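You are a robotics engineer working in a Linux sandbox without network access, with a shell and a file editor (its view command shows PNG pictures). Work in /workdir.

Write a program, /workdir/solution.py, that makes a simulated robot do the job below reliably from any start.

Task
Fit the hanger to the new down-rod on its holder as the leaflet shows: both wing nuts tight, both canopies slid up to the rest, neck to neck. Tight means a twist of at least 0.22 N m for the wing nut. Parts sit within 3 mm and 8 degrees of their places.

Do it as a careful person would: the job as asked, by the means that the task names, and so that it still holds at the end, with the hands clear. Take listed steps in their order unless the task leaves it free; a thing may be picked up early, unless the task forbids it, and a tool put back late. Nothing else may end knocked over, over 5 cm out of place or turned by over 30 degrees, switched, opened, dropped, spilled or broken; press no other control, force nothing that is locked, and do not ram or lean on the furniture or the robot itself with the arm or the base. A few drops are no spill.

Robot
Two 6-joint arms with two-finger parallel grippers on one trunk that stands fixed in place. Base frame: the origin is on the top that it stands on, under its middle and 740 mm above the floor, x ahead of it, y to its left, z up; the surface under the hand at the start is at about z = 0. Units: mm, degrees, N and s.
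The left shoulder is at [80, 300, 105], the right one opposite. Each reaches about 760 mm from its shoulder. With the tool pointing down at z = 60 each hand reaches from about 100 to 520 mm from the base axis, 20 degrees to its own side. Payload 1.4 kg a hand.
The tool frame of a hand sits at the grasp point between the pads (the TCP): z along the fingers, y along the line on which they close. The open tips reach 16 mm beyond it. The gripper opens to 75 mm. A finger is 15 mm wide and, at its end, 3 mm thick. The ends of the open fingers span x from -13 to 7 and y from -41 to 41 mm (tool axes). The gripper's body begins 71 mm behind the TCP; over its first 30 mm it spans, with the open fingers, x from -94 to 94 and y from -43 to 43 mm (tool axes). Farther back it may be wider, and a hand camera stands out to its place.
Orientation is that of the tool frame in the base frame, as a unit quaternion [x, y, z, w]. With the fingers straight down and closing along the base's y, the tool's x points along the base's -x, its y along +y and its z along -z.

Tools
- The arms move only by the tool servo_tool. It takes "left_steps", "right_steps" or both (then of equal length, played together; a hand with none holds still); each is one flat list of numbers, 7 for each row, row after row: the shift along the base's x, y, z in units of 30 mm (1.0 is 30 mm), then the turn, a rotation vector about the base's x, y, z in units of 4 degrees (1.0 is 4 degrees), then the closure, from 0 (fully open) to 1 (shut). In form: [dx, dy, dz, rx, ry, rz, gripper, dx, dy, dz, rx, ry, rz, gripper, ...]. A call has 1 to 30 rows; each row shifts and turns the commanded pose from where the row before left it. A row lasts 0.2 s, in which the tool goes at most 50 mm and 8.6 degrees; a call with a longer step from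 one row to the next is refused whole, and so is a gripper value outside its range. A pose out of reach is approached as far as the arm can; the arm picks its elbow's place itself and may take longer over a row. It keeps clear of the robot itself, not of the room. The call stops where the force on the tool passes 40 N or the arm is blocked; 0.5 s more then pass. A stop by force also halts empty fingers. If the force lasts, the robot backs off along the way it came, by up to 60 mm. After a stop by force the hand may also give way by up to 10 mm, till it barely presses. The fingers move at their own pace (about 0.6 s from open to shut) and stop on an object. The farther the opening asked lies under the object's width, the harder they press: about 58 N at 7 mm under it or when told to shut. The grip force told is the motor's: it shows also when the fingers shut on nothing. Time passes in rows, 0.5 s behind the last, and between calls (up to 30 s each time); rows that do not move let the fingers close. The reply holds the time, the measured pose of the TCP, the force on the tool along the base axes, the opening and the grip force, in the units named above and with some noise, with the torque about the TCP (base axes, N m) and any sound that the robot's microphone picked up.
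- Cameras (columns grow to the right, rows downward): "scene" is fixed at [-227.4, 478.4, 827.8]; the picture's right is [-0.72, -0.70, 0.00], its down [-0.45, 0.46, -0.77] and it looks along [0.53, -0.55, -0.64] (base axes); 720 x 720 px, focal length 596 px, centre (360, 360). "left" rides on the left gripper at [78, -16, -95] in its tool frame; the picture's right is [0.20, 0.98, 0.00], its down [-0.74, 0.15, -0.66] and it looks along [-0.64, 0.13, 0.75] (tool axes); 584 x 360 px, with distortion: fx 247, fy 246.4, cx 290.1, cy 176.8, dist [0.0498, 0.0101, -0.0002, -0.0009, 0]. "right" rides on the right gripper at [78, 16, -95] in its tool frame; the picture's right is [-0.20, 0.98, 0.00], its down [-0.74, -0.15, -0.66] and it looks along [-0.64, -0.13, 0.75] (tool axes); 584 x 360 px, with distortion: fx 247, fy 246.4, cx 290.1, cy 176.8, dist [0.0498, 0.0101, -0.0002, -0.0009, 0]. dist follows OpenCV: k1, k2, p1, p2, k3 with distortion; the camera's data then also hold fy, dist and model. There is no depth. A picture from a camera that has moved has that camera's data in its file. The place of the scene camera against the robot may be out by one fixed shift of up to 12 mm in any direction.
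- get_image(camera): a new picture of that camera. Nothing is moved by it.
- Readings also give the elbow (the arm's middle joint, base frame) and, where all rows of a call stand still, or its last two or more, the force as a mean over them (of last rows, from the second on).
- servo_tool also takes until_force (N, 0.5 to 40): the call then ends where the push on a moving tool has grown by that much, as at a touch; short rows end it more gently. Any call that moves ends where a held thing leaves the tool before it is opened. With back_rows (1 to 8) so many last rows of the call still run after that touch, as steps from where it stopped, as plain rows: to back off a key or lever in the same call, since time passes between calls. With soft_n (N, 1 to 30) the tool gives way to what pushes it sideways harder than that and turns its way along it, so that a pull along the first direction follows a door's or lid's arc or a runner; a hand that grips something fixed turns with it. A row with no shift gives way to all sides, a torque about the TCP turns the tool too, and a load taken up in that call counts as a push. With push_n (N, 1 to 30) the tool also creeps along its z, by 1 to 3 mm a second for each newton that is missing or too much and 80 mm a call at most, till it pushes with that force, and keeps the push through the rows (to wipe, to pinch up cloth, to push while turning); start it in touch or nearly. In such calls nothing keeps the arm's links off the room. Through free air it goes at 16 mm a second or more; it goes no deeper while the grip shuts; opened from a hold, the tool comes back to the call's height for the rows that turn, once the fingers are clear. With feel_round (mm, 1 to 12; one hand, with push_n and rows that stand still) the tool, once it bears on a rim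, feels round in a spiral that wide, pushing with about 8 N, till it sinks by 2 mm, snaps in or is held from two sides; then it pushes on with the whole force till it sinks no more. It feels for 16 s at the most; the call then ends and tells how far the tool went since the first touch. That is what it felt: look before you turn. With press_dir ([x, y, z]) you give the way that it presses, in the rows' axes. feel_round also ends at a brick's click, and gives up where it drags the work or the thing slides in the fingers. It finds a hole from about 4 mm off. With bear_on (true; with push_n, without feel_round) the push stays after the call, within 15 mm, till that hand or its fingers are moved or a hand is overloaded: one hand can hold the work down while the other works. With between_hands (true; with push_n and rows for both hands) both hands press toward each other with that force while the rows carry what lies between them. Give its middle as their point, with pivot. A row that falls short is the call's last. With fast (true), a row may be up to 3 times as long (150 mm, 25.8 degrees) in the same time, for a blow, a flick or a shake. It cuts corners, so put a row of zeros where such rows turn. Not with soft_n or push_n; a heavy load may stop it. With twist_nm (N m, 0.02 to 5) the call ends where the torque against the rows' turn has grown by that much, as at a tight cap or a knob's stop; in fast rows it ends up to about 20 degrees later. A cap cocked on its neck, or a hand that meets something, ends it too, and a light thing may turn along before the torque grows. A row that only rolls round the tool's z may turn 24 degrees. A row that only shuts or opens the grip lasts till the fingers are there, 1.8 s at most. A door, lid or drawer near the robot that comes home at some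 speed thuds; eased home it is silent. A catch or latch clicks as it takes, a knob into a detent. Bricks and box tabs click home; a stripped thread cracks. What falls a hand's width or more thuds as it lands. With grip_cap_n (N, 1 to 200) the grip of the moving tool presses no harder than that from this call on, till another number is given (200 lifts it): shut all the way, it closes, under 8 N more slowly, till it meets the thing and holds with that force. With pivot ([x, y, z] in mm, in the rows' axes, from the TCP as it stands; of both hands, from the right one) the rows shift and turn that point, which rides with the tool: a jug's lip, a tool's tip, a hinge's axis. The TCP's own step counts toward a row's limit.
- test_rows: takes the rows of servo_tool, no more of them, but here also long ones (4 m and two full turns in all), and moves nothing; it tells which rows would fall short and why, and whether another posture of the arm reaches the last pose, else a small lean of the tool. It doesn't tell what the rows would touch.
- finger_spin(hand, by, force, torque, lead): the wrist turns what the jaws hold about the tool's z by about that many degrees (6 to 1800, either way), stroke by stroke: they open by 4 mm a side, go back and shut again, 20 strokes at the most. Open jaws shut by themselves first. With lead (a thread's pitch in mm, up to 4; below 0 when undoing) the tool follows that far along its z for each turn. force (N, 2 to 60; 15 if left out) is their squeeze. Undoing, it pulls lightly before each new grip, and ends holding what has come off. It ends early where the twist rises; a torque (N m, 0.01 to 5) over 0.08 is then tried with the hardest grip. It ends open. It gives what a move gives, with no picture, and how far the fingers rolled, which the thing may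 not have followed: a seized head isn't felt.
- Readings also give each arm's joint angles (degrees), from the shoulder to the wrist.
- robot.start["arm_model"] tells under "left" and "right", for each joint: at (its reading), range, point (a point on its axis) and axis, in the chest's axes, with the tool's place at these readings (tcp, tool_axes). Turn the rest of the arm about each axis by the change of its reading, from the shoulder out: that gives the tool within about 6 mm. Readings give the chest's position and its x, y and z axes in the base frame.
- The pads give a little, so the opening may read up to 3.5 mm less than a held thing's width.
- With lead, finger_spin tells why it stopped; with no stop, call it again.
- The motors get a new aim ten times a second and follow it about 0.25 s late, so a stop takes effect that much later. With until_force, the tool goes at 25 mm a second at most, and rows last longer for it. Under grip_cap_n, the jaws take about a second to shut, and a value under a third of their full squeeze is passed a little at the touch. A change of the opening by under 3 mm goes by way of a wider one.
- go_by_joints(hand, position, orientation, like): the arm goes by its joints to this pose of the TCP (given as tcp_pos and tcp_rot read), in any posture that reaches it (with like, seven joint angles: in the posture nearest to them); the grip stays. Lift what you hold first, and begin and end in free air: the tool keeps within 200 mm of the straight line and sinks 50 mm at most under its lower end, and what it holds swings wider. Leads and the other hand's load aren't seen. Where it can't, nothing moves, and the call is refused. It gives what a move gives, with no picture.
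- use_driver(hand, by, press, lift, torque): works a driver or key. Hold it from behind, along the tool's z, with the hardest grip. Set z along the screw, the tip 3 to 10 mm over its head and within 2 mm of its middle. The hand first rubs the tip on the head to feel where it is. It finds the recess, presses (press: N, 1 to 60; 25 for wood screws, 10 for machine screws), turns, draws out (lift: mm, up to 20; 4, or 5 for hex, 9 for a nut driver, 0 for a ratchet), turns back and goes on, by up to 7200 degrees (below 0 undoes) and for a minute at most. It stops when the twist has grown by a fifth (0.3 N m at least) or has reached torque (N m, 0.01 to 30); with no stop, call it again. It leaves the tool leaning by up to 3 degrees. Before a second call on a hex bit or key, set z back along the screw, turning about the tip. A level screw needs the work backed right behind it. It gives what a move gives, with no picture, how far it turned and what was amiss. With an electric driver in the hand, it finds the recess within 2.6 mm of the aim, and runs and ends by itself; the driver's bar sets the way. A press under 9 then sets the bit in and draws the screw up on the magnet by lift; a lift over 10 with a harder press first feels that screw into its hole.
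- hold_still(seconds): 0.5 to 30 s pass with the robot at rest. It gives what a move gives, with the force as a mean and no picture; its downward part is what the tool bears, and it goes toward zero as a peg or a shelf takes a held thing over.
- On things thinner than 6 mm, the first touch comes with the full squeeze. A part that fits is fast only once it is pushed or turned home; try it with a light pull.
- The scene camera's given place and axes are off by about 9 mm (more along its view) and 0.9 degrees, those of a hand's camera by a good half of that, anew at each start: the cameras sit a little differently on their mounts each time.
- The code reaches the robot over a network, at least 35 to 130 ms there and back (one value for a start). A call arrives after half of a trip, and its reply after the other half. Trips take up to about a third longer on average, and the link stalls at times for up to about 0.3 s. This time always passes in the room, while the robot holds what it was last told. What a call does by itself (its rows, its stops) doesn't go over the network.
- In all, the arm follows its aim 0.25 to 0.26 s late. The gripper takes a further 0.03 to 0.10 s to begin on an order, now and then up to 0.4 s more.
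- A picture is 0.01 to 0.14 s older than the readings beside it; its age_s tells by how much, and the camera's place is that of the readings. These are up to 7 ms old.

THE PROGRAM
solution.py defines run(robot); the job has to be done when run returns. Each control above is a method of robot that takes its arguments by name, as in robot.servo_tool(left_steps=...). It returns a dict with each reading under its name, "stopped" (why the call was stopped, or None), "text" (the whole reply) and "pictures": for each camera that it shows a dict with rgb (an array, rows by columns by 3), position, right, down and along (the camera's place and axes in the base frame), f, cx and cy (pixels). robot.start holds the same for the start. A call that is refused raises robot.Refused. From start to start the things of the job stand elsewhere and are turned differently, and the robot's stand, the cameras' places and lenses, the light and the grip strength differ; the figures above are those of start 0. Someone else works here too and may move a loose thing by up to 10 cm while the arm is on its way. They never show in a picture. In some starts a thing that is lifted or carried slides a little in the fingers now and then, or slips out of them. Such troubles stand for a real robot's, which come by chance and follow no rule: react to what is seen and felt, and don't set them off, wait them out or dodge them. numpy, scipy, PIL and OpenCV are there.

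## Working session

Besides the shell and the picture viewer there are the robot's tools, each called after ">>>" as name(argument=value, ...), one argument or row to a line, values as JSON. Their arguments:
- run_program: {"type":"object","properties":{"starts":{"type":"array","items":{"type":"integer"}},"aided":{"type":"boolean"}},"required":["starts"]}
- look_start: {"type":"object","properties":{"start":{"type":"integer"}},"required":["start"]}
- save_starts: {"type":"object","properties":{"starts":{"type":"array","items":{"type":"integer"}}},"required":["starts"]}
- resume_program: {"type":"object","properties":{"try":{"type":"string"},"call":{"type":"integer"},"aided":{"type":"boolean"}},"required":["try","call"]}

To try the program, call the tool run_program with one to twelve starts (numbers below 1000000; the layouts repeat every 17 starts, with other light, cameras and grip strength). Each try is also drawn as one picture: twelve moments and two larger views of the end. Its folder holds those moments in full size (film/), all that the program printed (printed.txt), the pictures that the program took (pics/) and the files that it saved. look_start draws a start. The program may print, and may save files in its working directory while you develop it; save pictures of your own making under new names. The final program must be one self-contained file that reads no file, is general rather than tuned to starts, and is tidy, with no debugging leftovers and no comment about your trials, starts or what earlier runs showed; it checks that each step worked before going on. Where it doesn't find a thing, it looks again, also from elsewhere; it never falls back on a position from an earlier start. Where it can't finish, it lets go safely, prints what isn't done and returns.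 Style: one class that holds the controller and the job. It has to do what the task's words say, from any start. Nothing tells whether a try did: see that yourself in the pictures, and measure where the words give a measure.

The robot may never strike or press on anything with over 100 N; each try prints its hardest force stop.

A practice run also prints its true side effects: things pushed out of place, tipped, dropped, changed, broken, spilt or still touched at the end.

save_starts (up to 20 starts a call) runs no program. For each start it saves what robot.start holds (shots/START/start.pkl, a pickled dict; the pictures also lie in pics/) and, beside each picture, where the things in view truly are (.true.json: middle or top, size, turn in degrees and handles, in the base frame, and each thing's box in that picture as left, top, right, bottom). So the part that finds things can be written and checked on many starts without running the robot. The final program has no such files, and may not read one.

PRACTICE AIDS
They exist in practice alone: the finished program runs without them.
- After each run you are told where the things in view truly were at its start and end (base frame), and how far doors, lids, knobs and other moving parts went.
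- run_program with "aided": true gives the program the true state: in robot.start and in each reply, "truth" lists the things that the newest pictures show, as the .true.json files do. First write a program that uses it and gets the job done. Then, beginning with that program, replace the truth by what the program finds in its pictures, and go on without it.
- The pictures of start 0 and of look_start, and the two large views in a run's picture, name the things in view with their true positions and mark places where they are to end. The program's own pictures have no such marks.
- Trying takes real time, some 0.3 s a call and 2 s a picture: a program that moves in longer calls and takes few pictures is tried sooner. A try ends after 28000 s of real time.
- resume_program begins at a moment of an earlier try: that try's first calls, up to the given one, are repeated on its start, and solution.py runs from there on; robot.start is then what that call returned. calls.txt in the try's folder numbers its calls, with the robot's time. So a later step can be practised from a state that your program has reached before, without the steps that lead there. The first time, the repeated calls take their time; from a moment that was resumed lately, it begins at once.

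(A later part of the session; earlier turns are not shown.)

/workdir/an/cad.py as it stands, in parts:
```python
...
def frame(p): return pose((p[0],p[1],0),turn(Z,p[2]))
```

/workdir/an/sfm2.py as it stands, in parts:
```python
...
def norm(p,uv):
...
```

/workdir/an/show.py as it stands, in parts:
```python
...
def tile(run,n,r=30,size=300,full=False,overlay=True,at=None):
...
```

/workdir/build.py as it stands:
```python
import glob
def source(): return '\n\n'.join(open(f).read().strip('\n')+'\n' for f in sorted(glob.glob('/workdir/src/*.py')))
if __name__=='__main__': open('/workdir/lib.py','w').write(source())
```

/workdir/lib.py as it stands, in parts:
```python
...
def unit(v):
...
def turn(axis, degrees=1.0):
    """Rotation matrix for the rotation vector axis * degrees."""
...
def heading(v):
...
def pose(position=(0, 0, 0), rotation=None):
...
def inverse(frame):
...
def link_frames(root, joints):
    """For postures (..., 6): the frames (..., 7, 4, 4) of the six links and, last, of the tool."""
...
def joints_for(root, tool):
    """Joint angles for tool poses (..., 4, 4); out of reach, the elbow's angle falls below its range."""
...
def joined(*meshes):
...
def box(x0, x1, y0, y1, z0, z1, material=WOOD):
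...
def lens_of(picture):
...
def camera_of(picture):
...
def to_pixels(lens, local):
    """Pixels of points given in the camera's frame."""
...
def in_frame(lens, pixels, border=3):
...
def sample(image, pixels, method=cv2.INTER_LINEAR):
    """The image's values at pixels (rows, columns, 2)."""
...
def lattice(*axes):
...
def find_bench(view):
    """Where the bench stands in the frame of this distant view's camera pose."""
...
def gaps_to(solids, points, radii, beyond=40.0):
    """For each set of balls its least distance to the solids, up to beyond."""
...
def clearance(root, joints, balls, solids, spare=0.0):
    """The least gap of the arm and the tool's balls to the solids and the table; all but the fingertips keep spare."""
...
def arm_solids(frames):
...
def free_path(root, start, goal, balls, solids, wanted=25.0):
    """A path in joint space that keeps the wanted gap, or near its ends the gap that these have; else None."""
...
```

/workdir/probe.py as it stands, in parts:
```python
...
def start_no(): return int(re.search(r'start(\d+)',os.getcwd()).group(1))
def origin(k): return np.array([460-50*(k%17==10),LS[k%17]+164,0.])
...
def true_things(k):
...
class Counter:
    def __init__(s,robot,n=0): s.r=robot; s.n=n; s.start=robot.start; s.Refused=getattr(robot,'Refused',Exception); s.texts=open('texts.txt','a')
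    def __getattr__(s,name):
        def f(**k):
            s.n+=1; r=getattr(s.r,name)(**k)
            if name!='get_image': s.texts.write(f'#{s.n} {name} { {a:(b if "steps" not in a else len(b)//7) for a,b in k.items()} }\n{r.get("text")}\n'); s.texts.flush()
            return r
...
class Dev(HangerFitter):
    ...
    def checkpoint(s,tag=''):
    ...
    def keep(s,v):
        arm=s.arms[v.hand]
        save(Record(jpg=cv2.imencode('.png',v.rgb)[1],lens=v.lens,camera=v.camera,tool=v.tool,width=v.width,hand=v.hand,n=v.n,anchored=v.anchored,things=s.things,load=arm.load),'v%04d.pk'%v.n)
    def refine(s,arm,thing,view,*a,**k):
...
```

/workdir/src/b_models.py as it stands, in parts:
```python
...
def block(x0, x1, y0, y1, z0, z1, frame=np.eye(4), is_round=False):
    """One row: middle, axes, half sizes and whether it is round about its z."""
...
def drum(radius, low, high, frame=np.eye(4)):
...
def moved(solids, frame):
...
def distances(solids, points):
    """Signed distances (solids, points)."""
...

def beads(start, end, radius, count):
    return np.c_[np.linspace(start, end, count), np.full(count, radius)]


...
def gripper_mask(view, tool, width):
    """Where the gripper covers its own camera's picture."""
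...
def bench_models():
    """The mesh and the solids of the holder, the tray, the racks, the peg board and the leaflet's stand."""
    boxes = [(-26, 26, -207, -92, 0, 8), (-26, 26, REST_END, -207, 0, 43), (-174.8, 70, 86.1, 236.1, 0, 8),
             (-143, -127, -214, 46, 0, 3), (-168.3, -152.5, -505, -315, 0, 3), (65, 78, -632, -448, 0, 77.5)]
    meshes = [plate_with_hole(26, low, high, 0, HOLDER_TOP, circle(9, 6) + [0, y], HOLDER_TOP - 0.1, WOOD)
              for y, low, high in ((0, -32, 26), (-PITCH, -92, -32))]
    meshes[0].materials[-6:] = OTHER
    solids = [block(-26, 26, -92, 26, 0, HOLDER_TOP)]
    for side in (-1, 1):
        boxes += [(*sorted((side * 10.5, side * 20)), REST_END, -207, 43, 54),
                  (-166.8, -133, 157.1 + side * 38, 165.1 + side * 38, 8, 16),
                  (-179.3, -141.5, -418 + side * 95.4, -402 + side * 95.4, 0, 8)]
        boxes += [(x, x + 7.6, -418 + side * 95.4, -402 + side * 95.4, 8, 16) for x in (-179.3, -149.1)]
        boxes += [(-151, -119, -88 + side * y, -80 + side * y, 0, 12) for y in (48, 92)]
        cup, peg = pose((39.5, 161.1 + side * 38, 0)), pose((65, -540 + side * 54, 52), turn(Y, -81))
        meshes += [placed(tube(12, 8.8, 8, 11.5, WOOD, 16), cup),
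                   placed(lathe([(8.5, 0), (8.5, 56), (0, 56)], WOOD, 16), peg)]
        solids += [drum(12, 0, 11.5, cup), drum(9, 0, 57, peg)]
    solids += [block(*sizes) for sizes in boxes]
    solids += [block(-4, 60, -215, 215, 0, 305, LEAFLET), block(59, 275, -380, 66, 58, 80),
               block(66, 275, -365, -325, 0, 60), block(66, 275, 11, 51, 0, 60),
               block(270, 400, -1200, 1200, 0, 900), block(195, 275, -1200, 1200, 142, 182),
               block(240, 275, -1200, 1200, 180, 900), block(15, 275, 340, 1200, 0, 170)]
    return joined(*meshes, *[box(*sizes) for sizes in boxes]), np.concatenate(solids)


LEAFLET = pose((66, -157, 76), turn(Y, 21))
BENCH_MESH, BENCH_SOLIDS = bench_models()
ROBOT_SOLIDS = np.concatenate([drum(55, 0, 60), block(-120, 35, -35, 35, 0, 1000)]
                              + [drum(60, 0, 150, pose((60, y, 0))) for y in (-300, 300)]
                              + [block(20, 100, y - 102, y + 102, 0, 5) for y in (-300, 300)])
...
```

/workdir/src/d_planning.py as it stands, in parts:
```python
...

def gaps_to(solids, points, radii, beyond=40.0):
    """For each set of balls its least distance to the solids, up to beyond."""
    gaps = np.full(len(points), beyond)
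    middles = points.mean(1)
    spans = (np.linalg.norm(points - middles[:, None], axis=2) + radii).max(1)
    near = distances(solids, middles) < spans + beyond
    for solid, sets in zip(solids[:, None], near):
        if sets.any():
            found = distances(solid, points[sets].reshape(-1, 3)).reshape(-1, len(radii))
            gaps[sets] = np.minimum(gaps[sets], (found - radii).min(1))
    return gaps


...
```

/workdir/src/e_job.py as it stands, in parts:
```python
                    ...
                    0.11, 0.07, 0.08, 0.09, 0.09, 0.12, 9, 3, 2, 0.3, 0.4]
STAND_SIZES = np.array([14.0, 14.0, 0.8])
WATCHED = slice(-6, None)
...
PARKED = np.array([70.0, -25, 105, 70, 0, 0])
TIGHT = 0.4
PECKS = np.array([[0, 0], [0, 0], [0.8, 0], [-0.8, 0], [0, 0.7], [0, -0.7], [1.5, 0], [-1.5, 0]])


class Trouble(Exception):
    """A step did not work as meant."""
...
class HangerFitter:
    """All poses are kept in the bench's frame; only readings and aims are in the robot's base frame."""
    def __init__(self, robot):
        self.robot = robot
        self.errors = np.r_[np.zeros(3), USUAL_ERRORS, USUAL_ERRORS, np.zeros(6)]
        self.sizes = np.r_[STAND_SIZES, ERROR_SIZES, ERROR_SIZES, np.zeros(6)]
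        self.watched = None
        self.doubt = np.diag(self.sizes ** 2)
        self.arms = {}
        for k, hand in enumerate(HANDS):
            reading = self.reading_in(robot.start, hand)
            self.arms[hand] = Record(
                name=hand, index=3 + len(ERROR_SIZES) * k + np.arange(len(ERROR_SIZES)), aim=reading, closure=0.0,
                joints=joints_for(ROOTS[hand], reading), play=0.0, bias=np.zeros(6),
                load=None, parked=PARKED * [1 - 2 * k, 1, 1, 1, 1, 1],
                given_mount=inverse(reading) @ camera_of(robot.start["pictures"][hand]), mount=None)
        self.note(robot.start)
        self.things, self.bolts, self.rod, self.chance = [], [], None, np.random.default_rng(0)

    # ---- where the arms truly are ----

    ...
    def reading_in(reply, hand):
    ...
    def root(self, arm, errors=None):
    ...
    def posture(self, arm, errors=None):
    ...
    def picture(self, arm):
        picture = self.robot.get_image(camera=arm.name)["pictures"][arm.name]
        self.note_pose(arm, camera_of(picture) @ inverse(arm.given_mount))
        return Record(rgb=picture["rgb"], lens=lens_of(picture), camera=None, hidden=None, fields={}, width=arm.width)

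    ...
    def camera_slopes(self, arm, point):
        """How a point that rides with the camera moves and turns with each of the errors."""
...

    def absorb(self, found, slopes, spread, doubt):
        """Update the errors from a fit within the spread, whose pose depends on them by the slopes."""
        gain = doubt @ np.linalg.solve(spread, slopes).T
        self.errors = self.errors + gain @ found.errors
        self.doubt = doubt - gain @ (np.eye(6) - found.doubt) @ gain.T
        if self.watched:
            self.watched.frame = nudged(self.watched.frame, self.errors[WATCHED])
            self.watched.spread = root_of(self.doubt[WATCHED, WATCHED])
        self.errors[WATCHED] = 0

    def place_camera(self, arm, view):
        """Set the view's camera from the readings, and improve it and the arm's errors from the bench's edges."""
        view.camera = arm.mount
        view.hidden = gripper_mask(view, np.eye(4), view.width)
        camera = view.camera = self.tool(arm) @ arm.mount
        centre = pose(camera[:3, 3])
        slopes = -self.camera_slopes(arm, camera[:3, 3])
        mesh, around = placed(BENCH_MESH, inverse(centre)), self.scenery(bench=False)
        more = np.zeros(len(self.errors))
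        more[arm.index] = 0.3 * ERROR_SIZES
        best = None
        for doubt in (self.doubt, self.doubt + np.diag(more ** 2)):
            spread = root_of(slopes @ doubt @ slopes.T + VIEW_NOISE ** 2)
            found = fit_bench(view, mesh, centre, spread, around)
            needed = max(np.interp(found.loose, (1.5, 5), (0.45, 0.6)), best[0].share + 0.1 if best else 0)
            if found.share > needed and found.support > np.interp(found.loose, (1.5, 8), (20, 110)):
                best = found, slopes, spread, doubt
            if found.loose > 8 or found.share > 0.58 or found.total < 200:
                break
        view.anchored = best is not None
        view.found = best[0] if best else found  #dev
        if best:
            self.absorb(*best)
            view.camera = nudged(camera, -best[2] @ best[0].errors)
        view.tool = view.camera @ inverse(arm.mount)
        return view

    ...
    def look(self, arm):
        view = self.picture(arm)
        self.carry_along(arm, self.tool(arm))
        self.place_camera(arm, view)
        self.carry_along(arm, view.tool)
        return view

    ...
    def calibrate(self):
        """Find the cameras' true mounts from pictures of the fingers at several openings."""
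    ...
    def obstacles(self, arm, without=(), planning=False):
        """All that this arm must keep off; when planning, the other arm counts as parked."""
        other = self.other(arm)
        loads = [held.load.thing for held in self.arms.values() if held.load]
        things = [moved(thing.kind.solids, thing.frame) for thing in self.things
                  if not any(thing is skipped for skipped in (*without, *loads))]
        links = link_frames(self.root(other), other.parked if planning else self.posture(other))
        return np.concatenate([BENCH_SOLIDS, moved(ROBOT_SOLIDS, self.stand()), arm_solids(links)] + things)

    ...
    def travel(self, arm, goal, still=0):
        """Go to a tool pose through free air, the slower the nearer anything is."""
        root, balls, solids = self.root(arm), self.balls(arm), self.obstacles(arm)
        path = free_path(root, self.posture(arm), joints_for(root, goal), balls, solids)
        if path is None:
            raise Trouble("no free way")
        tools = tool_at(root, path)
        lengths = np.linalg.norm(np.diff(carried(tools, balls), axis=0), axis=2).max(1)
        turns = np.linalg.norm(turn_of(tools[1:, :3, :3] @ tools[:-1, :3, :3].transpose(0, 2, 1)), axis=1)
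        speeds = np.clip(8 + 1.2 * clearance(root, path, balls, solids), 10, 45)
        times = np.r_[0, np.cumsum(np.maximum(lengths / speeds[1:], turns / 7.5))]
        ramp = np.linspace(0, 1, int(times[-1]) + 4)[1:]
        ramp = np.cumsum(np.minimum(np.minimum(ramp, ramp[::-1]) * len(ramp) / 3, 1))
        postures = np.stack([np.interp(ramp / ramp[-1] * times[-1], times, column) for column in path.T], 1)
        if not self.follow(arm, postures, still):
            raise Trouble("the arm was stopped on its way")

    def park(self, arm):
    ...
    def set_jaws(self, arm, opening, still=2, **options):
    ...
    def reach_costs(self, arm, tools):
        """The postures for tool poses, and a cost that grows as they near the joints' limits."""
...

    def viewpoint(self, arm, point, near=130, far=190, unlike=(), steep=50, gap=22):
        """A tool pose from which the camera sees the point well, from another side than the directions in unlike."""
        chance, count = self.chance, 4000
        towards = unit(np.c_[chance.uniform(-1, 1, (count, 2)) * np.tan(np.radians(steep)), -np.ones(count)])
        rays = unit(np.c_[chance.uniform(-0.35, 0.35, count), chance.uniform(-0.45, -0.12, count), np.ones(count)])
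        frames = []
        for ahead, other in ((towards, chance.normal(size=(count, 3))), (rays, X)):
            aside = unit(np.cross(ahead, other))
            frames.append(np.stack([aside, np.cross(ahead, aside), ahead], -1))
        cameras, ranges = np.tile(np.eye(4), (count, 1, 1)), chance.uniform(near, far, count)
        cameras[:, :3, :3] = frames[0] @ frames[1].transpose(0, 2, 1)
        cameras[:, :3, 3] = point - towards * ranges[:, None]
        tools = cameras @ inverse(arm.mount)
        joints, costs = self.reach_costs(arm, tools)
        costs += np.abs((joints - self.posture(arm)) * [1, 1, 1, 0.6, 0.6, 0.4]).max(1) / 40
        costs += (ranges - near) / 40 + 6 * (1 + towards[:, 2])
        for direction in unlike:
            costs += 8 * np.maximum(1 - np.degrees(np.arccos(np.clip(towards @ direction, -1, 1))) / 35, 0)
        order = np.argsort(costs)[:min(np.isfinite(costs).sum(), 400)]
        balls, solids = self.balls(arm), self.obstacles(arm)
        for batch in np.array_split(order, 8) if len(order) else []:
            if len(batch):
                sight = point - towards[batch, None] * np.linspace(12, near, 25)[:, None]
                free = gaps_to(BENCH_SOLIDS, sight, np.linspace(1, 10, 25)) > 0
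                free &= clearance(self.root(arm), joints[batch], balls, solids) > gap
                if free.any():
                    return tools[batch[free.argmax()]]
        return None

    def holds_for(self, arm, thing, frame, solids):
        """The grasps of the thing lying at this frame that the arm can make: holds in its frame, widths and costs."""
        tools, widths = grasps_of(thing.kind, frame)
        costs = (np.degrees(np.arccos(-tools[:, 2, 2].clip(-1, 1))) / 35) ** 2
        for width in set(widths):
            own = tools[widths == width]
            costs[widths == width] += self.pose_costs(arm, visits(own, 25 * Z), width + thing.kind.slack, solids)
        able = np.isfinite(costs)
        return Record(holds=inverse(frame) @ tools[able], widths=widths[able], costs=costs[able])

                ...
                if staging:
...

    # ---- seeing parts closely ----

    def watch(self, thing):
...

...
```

View /workdir/tmp/a.png

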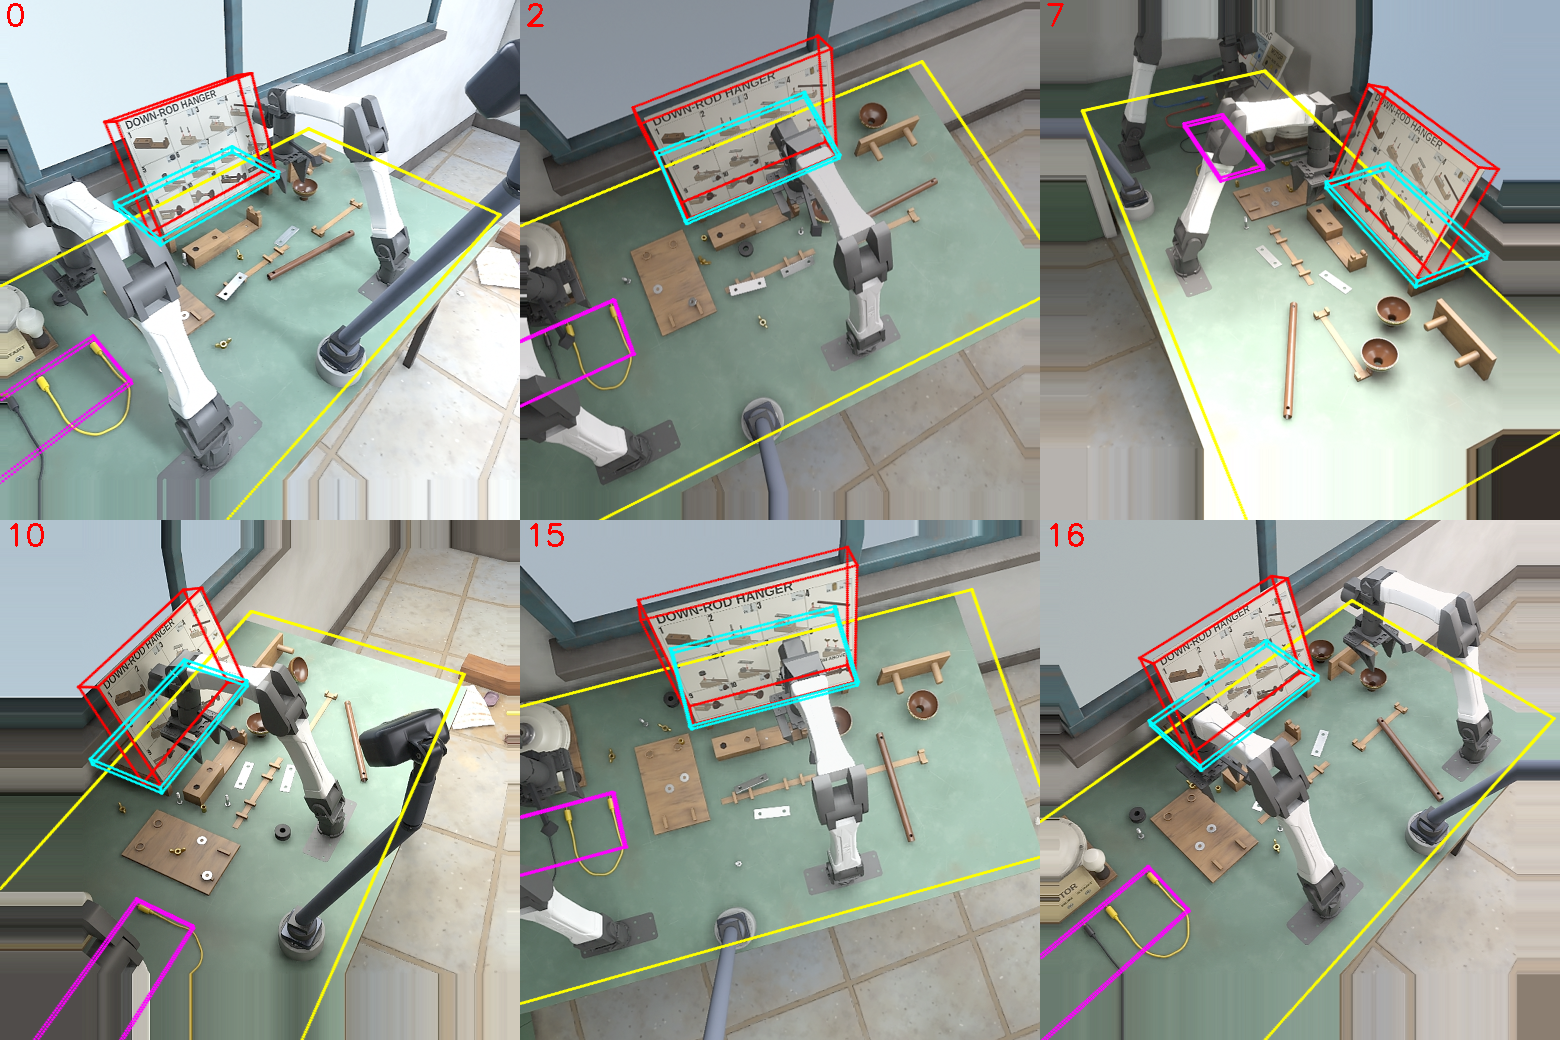

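```bash
cd /workdir && python - <<'EOF'
import re
p='src/b_models.py'; s=open(p).read()
old=s[s.index("    solids += [block(-4, 60, -215, 215, 0, 305, LEAFLET)"):s.index("    return joined(*meshes, *[box(*sizes) for sizes in boxes])")]
s=s.replace(old,"")
s=s.replace('''"""The mesh and the solids of the holder, the tray, the racks, the peg board and the leaflet's stand."""''','''"""The mesh and the solids of the holder, the tray, the racks and the peg board."""''')
s=s.replace('''LEAFLET = pose((66, -157, 76), turn(Y, 21))
BENCH_MESH, BENCH_SOLIDS = bench_models()
''','''BENCH_MESH, WOODEN_SOLIDS = bench_models()
# The leaflet on its stand, the wall with its window, and the test board with its lamp, motor and leads.
ROOM_SOLIDS = np.concatenate([
    block(-4, 25, -215, 215, 0, 305, pose((66, -157, 76), turn(Y, 21))), block(120, 275, -340, 26, 76, 200),
    block(59, 275, -380, 66, 58, 80), block(66, 275, -365, -325, 0, 60), block(66, 275, 11, 51, 0, 60),
    block(270, 400, -1200, 1200, 0, 900), block(198, 275, -1200, 330, 142, 182), block(240, 275, -1200, 330, 180, 900),
    block(5, 242, 379, 1200, 0, 13), drum(25, 0, 114, pose((31, 404, 0))), drum(101, 0, 74, pose((152, 478, 0))),
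    block(60, 175, 455, 600, 0, 175), block(5, 80, 430, 1200, 0, 90), block(60, 275, 590, 1200, 0, 400),
    block(-255, -35, 320, 1200, 0, 14)])
BENCH_SOLIDS = np.r_[WOODEN_SOLIDS, ROOM_SOLIDS]
''')
s=s.replace('''def beads(''','''def screened(solids, eyes, points):
    """Whether any solid, taken as a box, stands between each eye and each point: (eyes, points)."""
    hidden = np.zeros((len(eyes), len(points)), bool)
    for solid in solids.astype(np.float32):
        start, end = (((places - solid[:3]) @ solid[3:12].reshape(3, 3).T).astype(np.float32) for places in (eyes, points))
        pace = 1 / (end - start[:, None] + 1e-4)
        first, second = ((side * solid[12:15] - start[:, None]) * pace for side in (-1, 1))
        enter, leave = np.minimum(first, second).max(2), np.maximum(first, second).min(2)
        hidden |= (enter < leave) & (enter < 1) & (leave > 0)
    return hidden


def beads(''')
open(p,'w').write(s)

p='src/e_job.py'; s=open(p).read()
old=s[s.index("    def viewpoint("):s.index("    def holds_for(")]
new='''    def lookouts(self, arm, points, near, far, unlike=(), steep=50):
        """Batches of tool poses from which the camera sees one of the points, the handiest first.

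        Those that look along a direction in unlike come last.
        """
        chance, count = self.chance, 4000
        points = np.atleast_2d(points)[chance.integers(len(np.atleast_2d(points)), size=count)]
        towards = unit(np.c_[chance.uniform(-1, 1, (count, 2)) * np.tan(np.radians(steep)), -np.ones(count)])
        rays = unit(np.c_[chance.uniform(-0.35, 0.35, count), chance.uniform(-0.45, -0.12, count), np.ones(count)])
        frames = []
        for ahead, other in ((towards, chance.normal(size=(count, 3))), (rays, X)):
            aside = unit(np.cross(ahead, other))
            frames.append(np.stack([aside, np.cross(ahead, aside), ahead], -1))
        cameras, ranges = np.tile(np.eye(4), (count, 1, 1)), chance.uniform(near, far, count)
        cameras[:, :3, :3] = frames[0] @ frames[1].transpose(0, 2, 1)
        cameras[:, :3, 3] = points - towards * ranges[:, None]
        tools = cameras @ inverse(arm.mount)
        joints, costs = self.reach_costs(arm, tools)
        costs += self.effort(arm, joints) + (ranges - near) / 40 + 6 * (1 + towards[:, 2])
        for direction in unlike:
            costs += 8 * np.maximum(1 - np.degrees(np.arccos(np.clip(towards @ direction, -1, 1))) / 35, 0)
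        order = np.argsort(costs)[:min(np.isfinite(costs).sum(), 600)]
        balls, solids, gap = self.balls(arm), self.obstacles(arm), 18 + self.unsureness(arm)
        for first in range(0, len(order), 50):
            batch = order[first:first + 50]
            sight = points[batch, None] - towards[batch, None] * np.linspace(12, near, 25)[:, None]
            free = gaps_to(BENCH_SOLIDS, sight, np.linspace(1, 10, 25)) > 0
            free &= clearance(self.root(arm), joints[batch], balls, solids) > gap
            if free.any():
                yield tools[batch[free]]

    def effort(self, arm, joints):
        return np.abs((joints - self.posture(arm)) * [1, 1, 1, 0.6, 0.6, 0.4]).max(-1) / 40

'''
s=s.replace(old,new)
s=s.replace('''    def absorb(''','''    def unsureness(self, arm):
        """How far the tool may be from where it is thought to be."""
        slopes = self.camera_slopes(arm, self.tool(arm)[:3, 3])[:3]
        return min(1.5 * np.sqrt(np.linalg.eigvalsh(slopes @ self.doubt @ slopes.T)[-1]), 35.0)

    def absorb(''')
s=s.replace("path = free_path(root, self.posture(arm), joints_for(root, goal), balls, solids)","path = free_path(root, self.posture(arm), joints_for(root, goal), balls, solids, 22 + self.unsureness(arm))")
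s=s.replace("return np.concatenate([BENCH_SOLIDS, moved(ROBOT_SOLIDS, self.stand()), arm_solids(links)] + things)",
"return np.concatenate([BENCH_SOLIDS, moved(ROBOT_SOLIDS, self.stand()), arm_solids(links), self.unknown] + things)")
s=s.replace("        self.things, self.bolts, self.rod, self.chance = [], [], None, np.random.default_rng(0)\n","        self.things, self.bolts, self.rod, self.chance = [], [], None, np.random.default_rng(0)\n        self.unknown = UNSEEN\n")
s=s.replace("STAND_SIZES = np.array([14.0, 14.0, 0.8])","STAND_SIZES = np.array([14.0, 14.0, 1.0])")
s=s.replace("TIGHT = 0.4\n","TIGHT = 0.4\nUNSEEN = block(-380, 200, -740, 360, 0, 48)\nSPOTS = lattice(np.arange(-370, 211, 20), np.arange(-710, 331, 20), [14])\n")
s=s.replace('''    # ---- seeing parts closely ----
''','''    # ---- looking over the bench ----

    def find_stand(self):
        """Where the robot stands at the bench, roughly, from the scene camera."""
        picture = self.robot.get_image(camera="scene")["pictures"]["scene"]
        found = find_bench(Record(rgb=picture["rgb"], lens=lens_of(picture), camera=camera_of(picture), hidden=None,
                                  fields={}))
        stand = inverse(found.frame)
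        self.errors[:3] = *stand[:2, 3], heading(stand[:3, 0])
        return found.share

    def sights(self, arm, view, cameras, spots):
        """How well cameras with this view's lens and fingers would see each spot, from 0 to 1."""
        local = (spots - cameras[:, None, :3, 3]) @ cameras[:, :3, :3]
        pixels, ranges = to_pixels(view.lens, local), np.linalg.norm(local, axis=2)
        seen = (local[..., 2] > 20) & in_frame(view.lens, pixels, 15)
        seen &= sample(cv2.dilate(view.hidden, np.ones((21, 21))), pixels, cv2.INTER_NEAREST) == 0
        solids = np.r_[BENCH_SOLIDS, moved(ROBOT_SOLIDS, self.stand())]
        some = seen.any(0)
        seen[:, some] &= ~screened(solids[solids[:, 2] > 19], cameras[:, :3, 3], spots[some])
        steep = (cameras[:, 2:3, 3] - spots[:, 2]) / ranges
        return seen * np.clip((420 - ranges) / 100, 0, 1) * np.clip((steep - 0.4) / 0.2, 0, 1)

    def best_lookout(self, arm, view, spots, needs, unlike=()):
        """The tool pose that shows most of what is still needed of the spots, and how much that is."""
        batches = list(self.lookouts(arm, spots[needs > 0], 200, 310, unlike, steep=40))
        if not batches:
            return None, 0
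        tools = np.concatenate(batches)[:250]
        gains = np.minimum(self.sights(arm, view, tools @ arm.mount, spots[needs > 0]), needs[needs > 0]).sum(1)
        merits = gains / (4 + self.effort(arm, joints_for(self.root(arm), tools)))
        for direction in unlike:
            merits *= np.clip(np.linalg.norm((tools @ arm.mount)[:, :3, 2] - direction, axis=1) / 0.6, 0.05, 1)
        return tools[merits.argmax()], gains[merits.argmax()]

    def anchor(self, arm):
        """Learn the arm's errors from views of the wooden fixtures from several sides."""
        edges = BENCH_MESH.edges[BENCH_MESH.edges[..., 2].min(1) > 1]
        lengths = np.linalg.norm(edges[:, 1] - edges[:, 0], axis=1)
        edges = edges[self.chance.choice(len(edges), 300, p=lengths / lengths.sum())]
        marks = edges[:, 0] + self.chance.uniform(size=(300, 1)) * (edges[:, 1] - edges[:, 0]) + Z
        self.set_jaws(arm, 0)
        view, views, tried = self.look(arm, anchoring=False), [], []
        for _ in range(8):
            tool, _ = self.best_lookout(arm, view, marks, np.ones(len(marks)), tried)
            if tool is not None:
                self.travel(arm, tool, still=3)
                view = self.look(arm)
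                tried.append(view.camera[:3, 2])
                views += [view] * view.anchored
            if len(views) == 3:
                return views
        raise Trouble("the holder is not seen")

    def survey(self, spots, views=(), times=2.0):
        """Take pictures till each spot has been seen so many times, as far as the arms can."""
        views, needs = list(views), np.full(len(spots), times)
        for view in views:
            needs -= self.sights(view.arm, view, view.camera[None], spots)[0]
        reaches = {hand: np.linalg.norm(spots - self.root(arm)[:3, 3], axis=1) for hand, arm in self.arms.items()}
        for arm in self.arms.values():
            own = (reaches[arm.name] < 700) & (reaches[arm.name] <= reaches[self.other(arm).name])
            view = None
            while (own * needs).max() > 0.3 and len(views) < 40:
                if view is None:
                    self.park(self.other(arm))
                    self.set_jaws(arm, 0)
                    view = self.look(arm, anchoring=False)
                tool, gain = self.best_lookout(arm, view, spots, own * needs)
                self.say("gain", gain, np.maximum(own * needs, 0).sum())  #dev
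                if gain < min(7, len(spots) / 20):
                    break
                self.travel(arm, tool, still=3)
                view = self.look(arm)
                views.append(view)
                needs -= self.sights(arm, view, view.camera[None], spots)[0]
        return views

    # ---- seeing parts closely ----
''')
s=s.replace('''        return Record(rgb=picture["rgb"], lens=lens_of(picture), camera=None, hidden=None, fields={}, width=arm.width)''',
'''        view = Record(rgb=picture["rgb"], lens=lens_of(picture), camera=arm.mount, fields={}, width=arm.width, arm=arm)
        view.hidden = None if arm.mount is None else gripper_mask(view, np.eye(4), arm.width)
        return view''')
s=s.replace('''        view.camera = arm.mount
        view.hidden = gripper_mask(view, np.eye(4), view.width)
        camera = view''','''        camera = view''')
s=s.replace("view, views, tried = self.look(arm, anchoring=False), [], []","view, views, tried = self.picture(arm), [], []")
s=s.replace("view = self.look(arm, anchoring=False)","view = self.picture(arm)")
open(p,'w').write(s)
EOF
cat > solution.py <<'EOF'
import sys; sys.path.insert(0,'/workdir')
from probe import *
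import traceback
def run(robot):
    s=Dev(robot); k=start_no()
    try:
        sh=s.find_stand(); s.say('stand',sh,s.errors[:3]+np.r_[origin(k)[:2],0])
        s.calibrate(); views=[]
        for a in list(s.arms.values())[::-1]:
            s.park(s.other(a)); views+=s.anchor(a)
        solids=np.r_[BENCH_SOLIDS[BENCH_SOLIDS[:,2]>19],moved(ROBOT_SOLIDS,s.stand())]
        spots=SPOTS[(distances(solids,SPOTS).min(0)>8)&~((SPOTS[:,0]>80)&(abs(SPOTS[:,1]+157)<200))]
        s.views=s.survey(spots,views); s.say('views',[v.n for v in s.views]); s.checkpoint('surveyed')
        for a in s.arms.values(): s.park(a)
        s.say('end',s.errors[:3]+np.r_[origin(k)[:2],0])
    except Exception: s.say(traceback.format_exc())
EOF
python - <<'EOF'
p='/workdir/probe.py'; s=open(p).read()
s=s.replace('''            if name!='get_image':''','''            for t in r.get('truth') or []: s.truth[(t['name'],tuple(t.get('centre',())))]=t
            if r.get('truth'): json.dump(list(s.truth.values()),open('truth.json','w'))
            if name!='get_image':''').replace("s.texts=open('texts.txt','a')","s.texts=open('texts.txt','a'); s.truth={}")
s=s.replace("things=s.things,load=arm.load)","things=s.things,load=arm.load,links={h:link_frames(s.root(a),s.posture(a)) for h,a in s.arms.items()},stand=s.stand())")
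open(p,'w').write(s)
EOF
python build.py && cat > an/t10.py <<'EOF'
from plantest import *
# dry run of the survey with a fake camera
class F(fake.Fake):
    def get_image(s,camera):
        p=dict(s.start['pictures'][camera])
        if camera!='scene':
            m=inverse(HangerFitter.reading_in(s.start,camera))@camera_of(p); c=s.p[camera]@m; p['position']=c[:3,3]; p['right'],p['down'],p['along']=c[:3,:3].T
        return dict(pictures={camera:p})
class D(HangerFitter):
    def say(s,*a): pass
    def look(s,arm):
        v=s.picture(arm); v.camera=s.tool(arm)@arm.mount; v.anchored=True; s.doubt[np.ix_(arm.index,arm.index)]*=.05; s.doubt[:3,:3]*=.05; return v
for k in map(int,sys.argv[1:]):
    t0=time.time(); s=D(F(k)); sh=s.find_stand(); print(k,'stand',round(sh,2),s.errors[:3]+np.r_[origin(k)[:2],0],round(time.time()-t0)); views=[]
    for a in s.arms.values(): a.mount=a.given_mount
    for a in list(s.arms.values())[::-1]: s.park(s.other(a)); views+=s.anchor(a)
    solids=np.r_[BENCH_SOLIDS[BENCH_SOLIDS[:,2]>19],moved(ROBOT_SOLIDS,s.stand())]
    spots=SPOTS[(distances(solids,SPOTS).min(0)>8)&~((SPOTS[:,0]>80)&(abs(SPOTS[:,1]+157)<200))]
    V=s.survey(spots,views); print(len(V),'views',s.robot.rows,'rows',round(time.time()-t0))
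    print(np.array([sum(s.sights(v.arm,v,v.camera[None],t.frame[None,:3,3]*[1,1,0]+14*Z)[0,0] for v in V) for t in true_things(k)]).round(1))
EOF
cd an && python t10.py 4 7 9
```

```text
4 stand 0.65 [-6.16  6.51 -0.08] 9Traceback (most recent call last):
  File "/workdir/an/t10.py", line 16, in <module>
    for a in list(s.arms.values())[::-1]: s.park(s.other(a)); views+=s.anchor(a)
                                                                     ~~~~~~~~^^^
  File "/workdir/lib.py", line 1517, in anchor
    raise Trouble("the holder is not seen")
lib.Trouble: the holder is not seen
```

```bash
cd /workdir/an && cat > t11.py <<'EOF'
exec(open('t10.py').read().split('for k in map')[0])
k=4; s=D(F(k)); s.errors[:2]=-origin(k)[:2]
for a in s.arms.values(): a.mount=a.given_mount
a=s.arms['right']; s.park(s.other(a)); print(s.unsureness(a), s.posture(s.other(a)), s.tool(s.other(a))[:3,3]+origin(k))
for near,far,steep in ((200,310,40),(200,310,50),(250,350,50)):
  b=list(s.lookouts(a,np.array([[-100,-100,5.],[-100,-400,5.]]),near,far,(),steep)); print(sum(map(len,b)))
s.unknown=s.unknown[:0]
b=np.concatenate(list(s.lookouts(a,np.array([[-100,-100,5.],[-100,-400,5.]]),200,310,(),40))); print(len(b),np.percentile(b[:,2,3],[0,25,50,75,100]))
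EOF
python t11.py
```

```text
33.62457168058061 [ 69.93 -24.77 104.84  69.58  -0.37   0.45] [134.29 510.72 216.24]
0
0
0Traceback (most recent call last):
  File "/workdir/an/t11.py", line 8, in <module>
    b=np.concatenate(list(s.lookouts(a,np.array([[-100,-100,5.],[-100,-400,5.]]),200,310,(),40))); print(len(b),np.percentile(b[:,2,3],[0,25,50,75,100]))
ValueError: need at least one array to concatenate
```

```bash
cd /workdir && sed -i 's/def gaps_to(solids, points, radii, beyond=40.0)/def gaps_to(solids, points, radii, beyond=60.0)/' src/d_planning.py && cd an && python t11.py; python t10.py 4 7 9
```

```text
33.62457168058061 [ 70.07 -25.23 105.16  69.58   0.37  -0.45] [135.92 508.41 216.14]
186
121
242
362 [ 75.73 111.93 126.57 148.43 194.02]
4 stand 0.65 [-6.16  6.51 -0.08] 9
29 views 589 rows 36
[2.9 3.7 4.  2.9 3.7 6.3 3.3 3.  4.  3.9 4.  3.  4.3]
7 stand 0.73 [-1.79  7.91  0.22] 8
28 views 618 rows 40
[2.6 3.8 3.3 3.9 3.  3.3 5.7 5.  5.  4.  2.8 3.  6. ]
9 stand 0.75 [4.69 0.42 0.6 ] 8
30 views 554 rows 36
[4.8 2.  4.5 3.9 4.  5.1 2.9 3.  4.  3.  5.  2.4 4.2]
```

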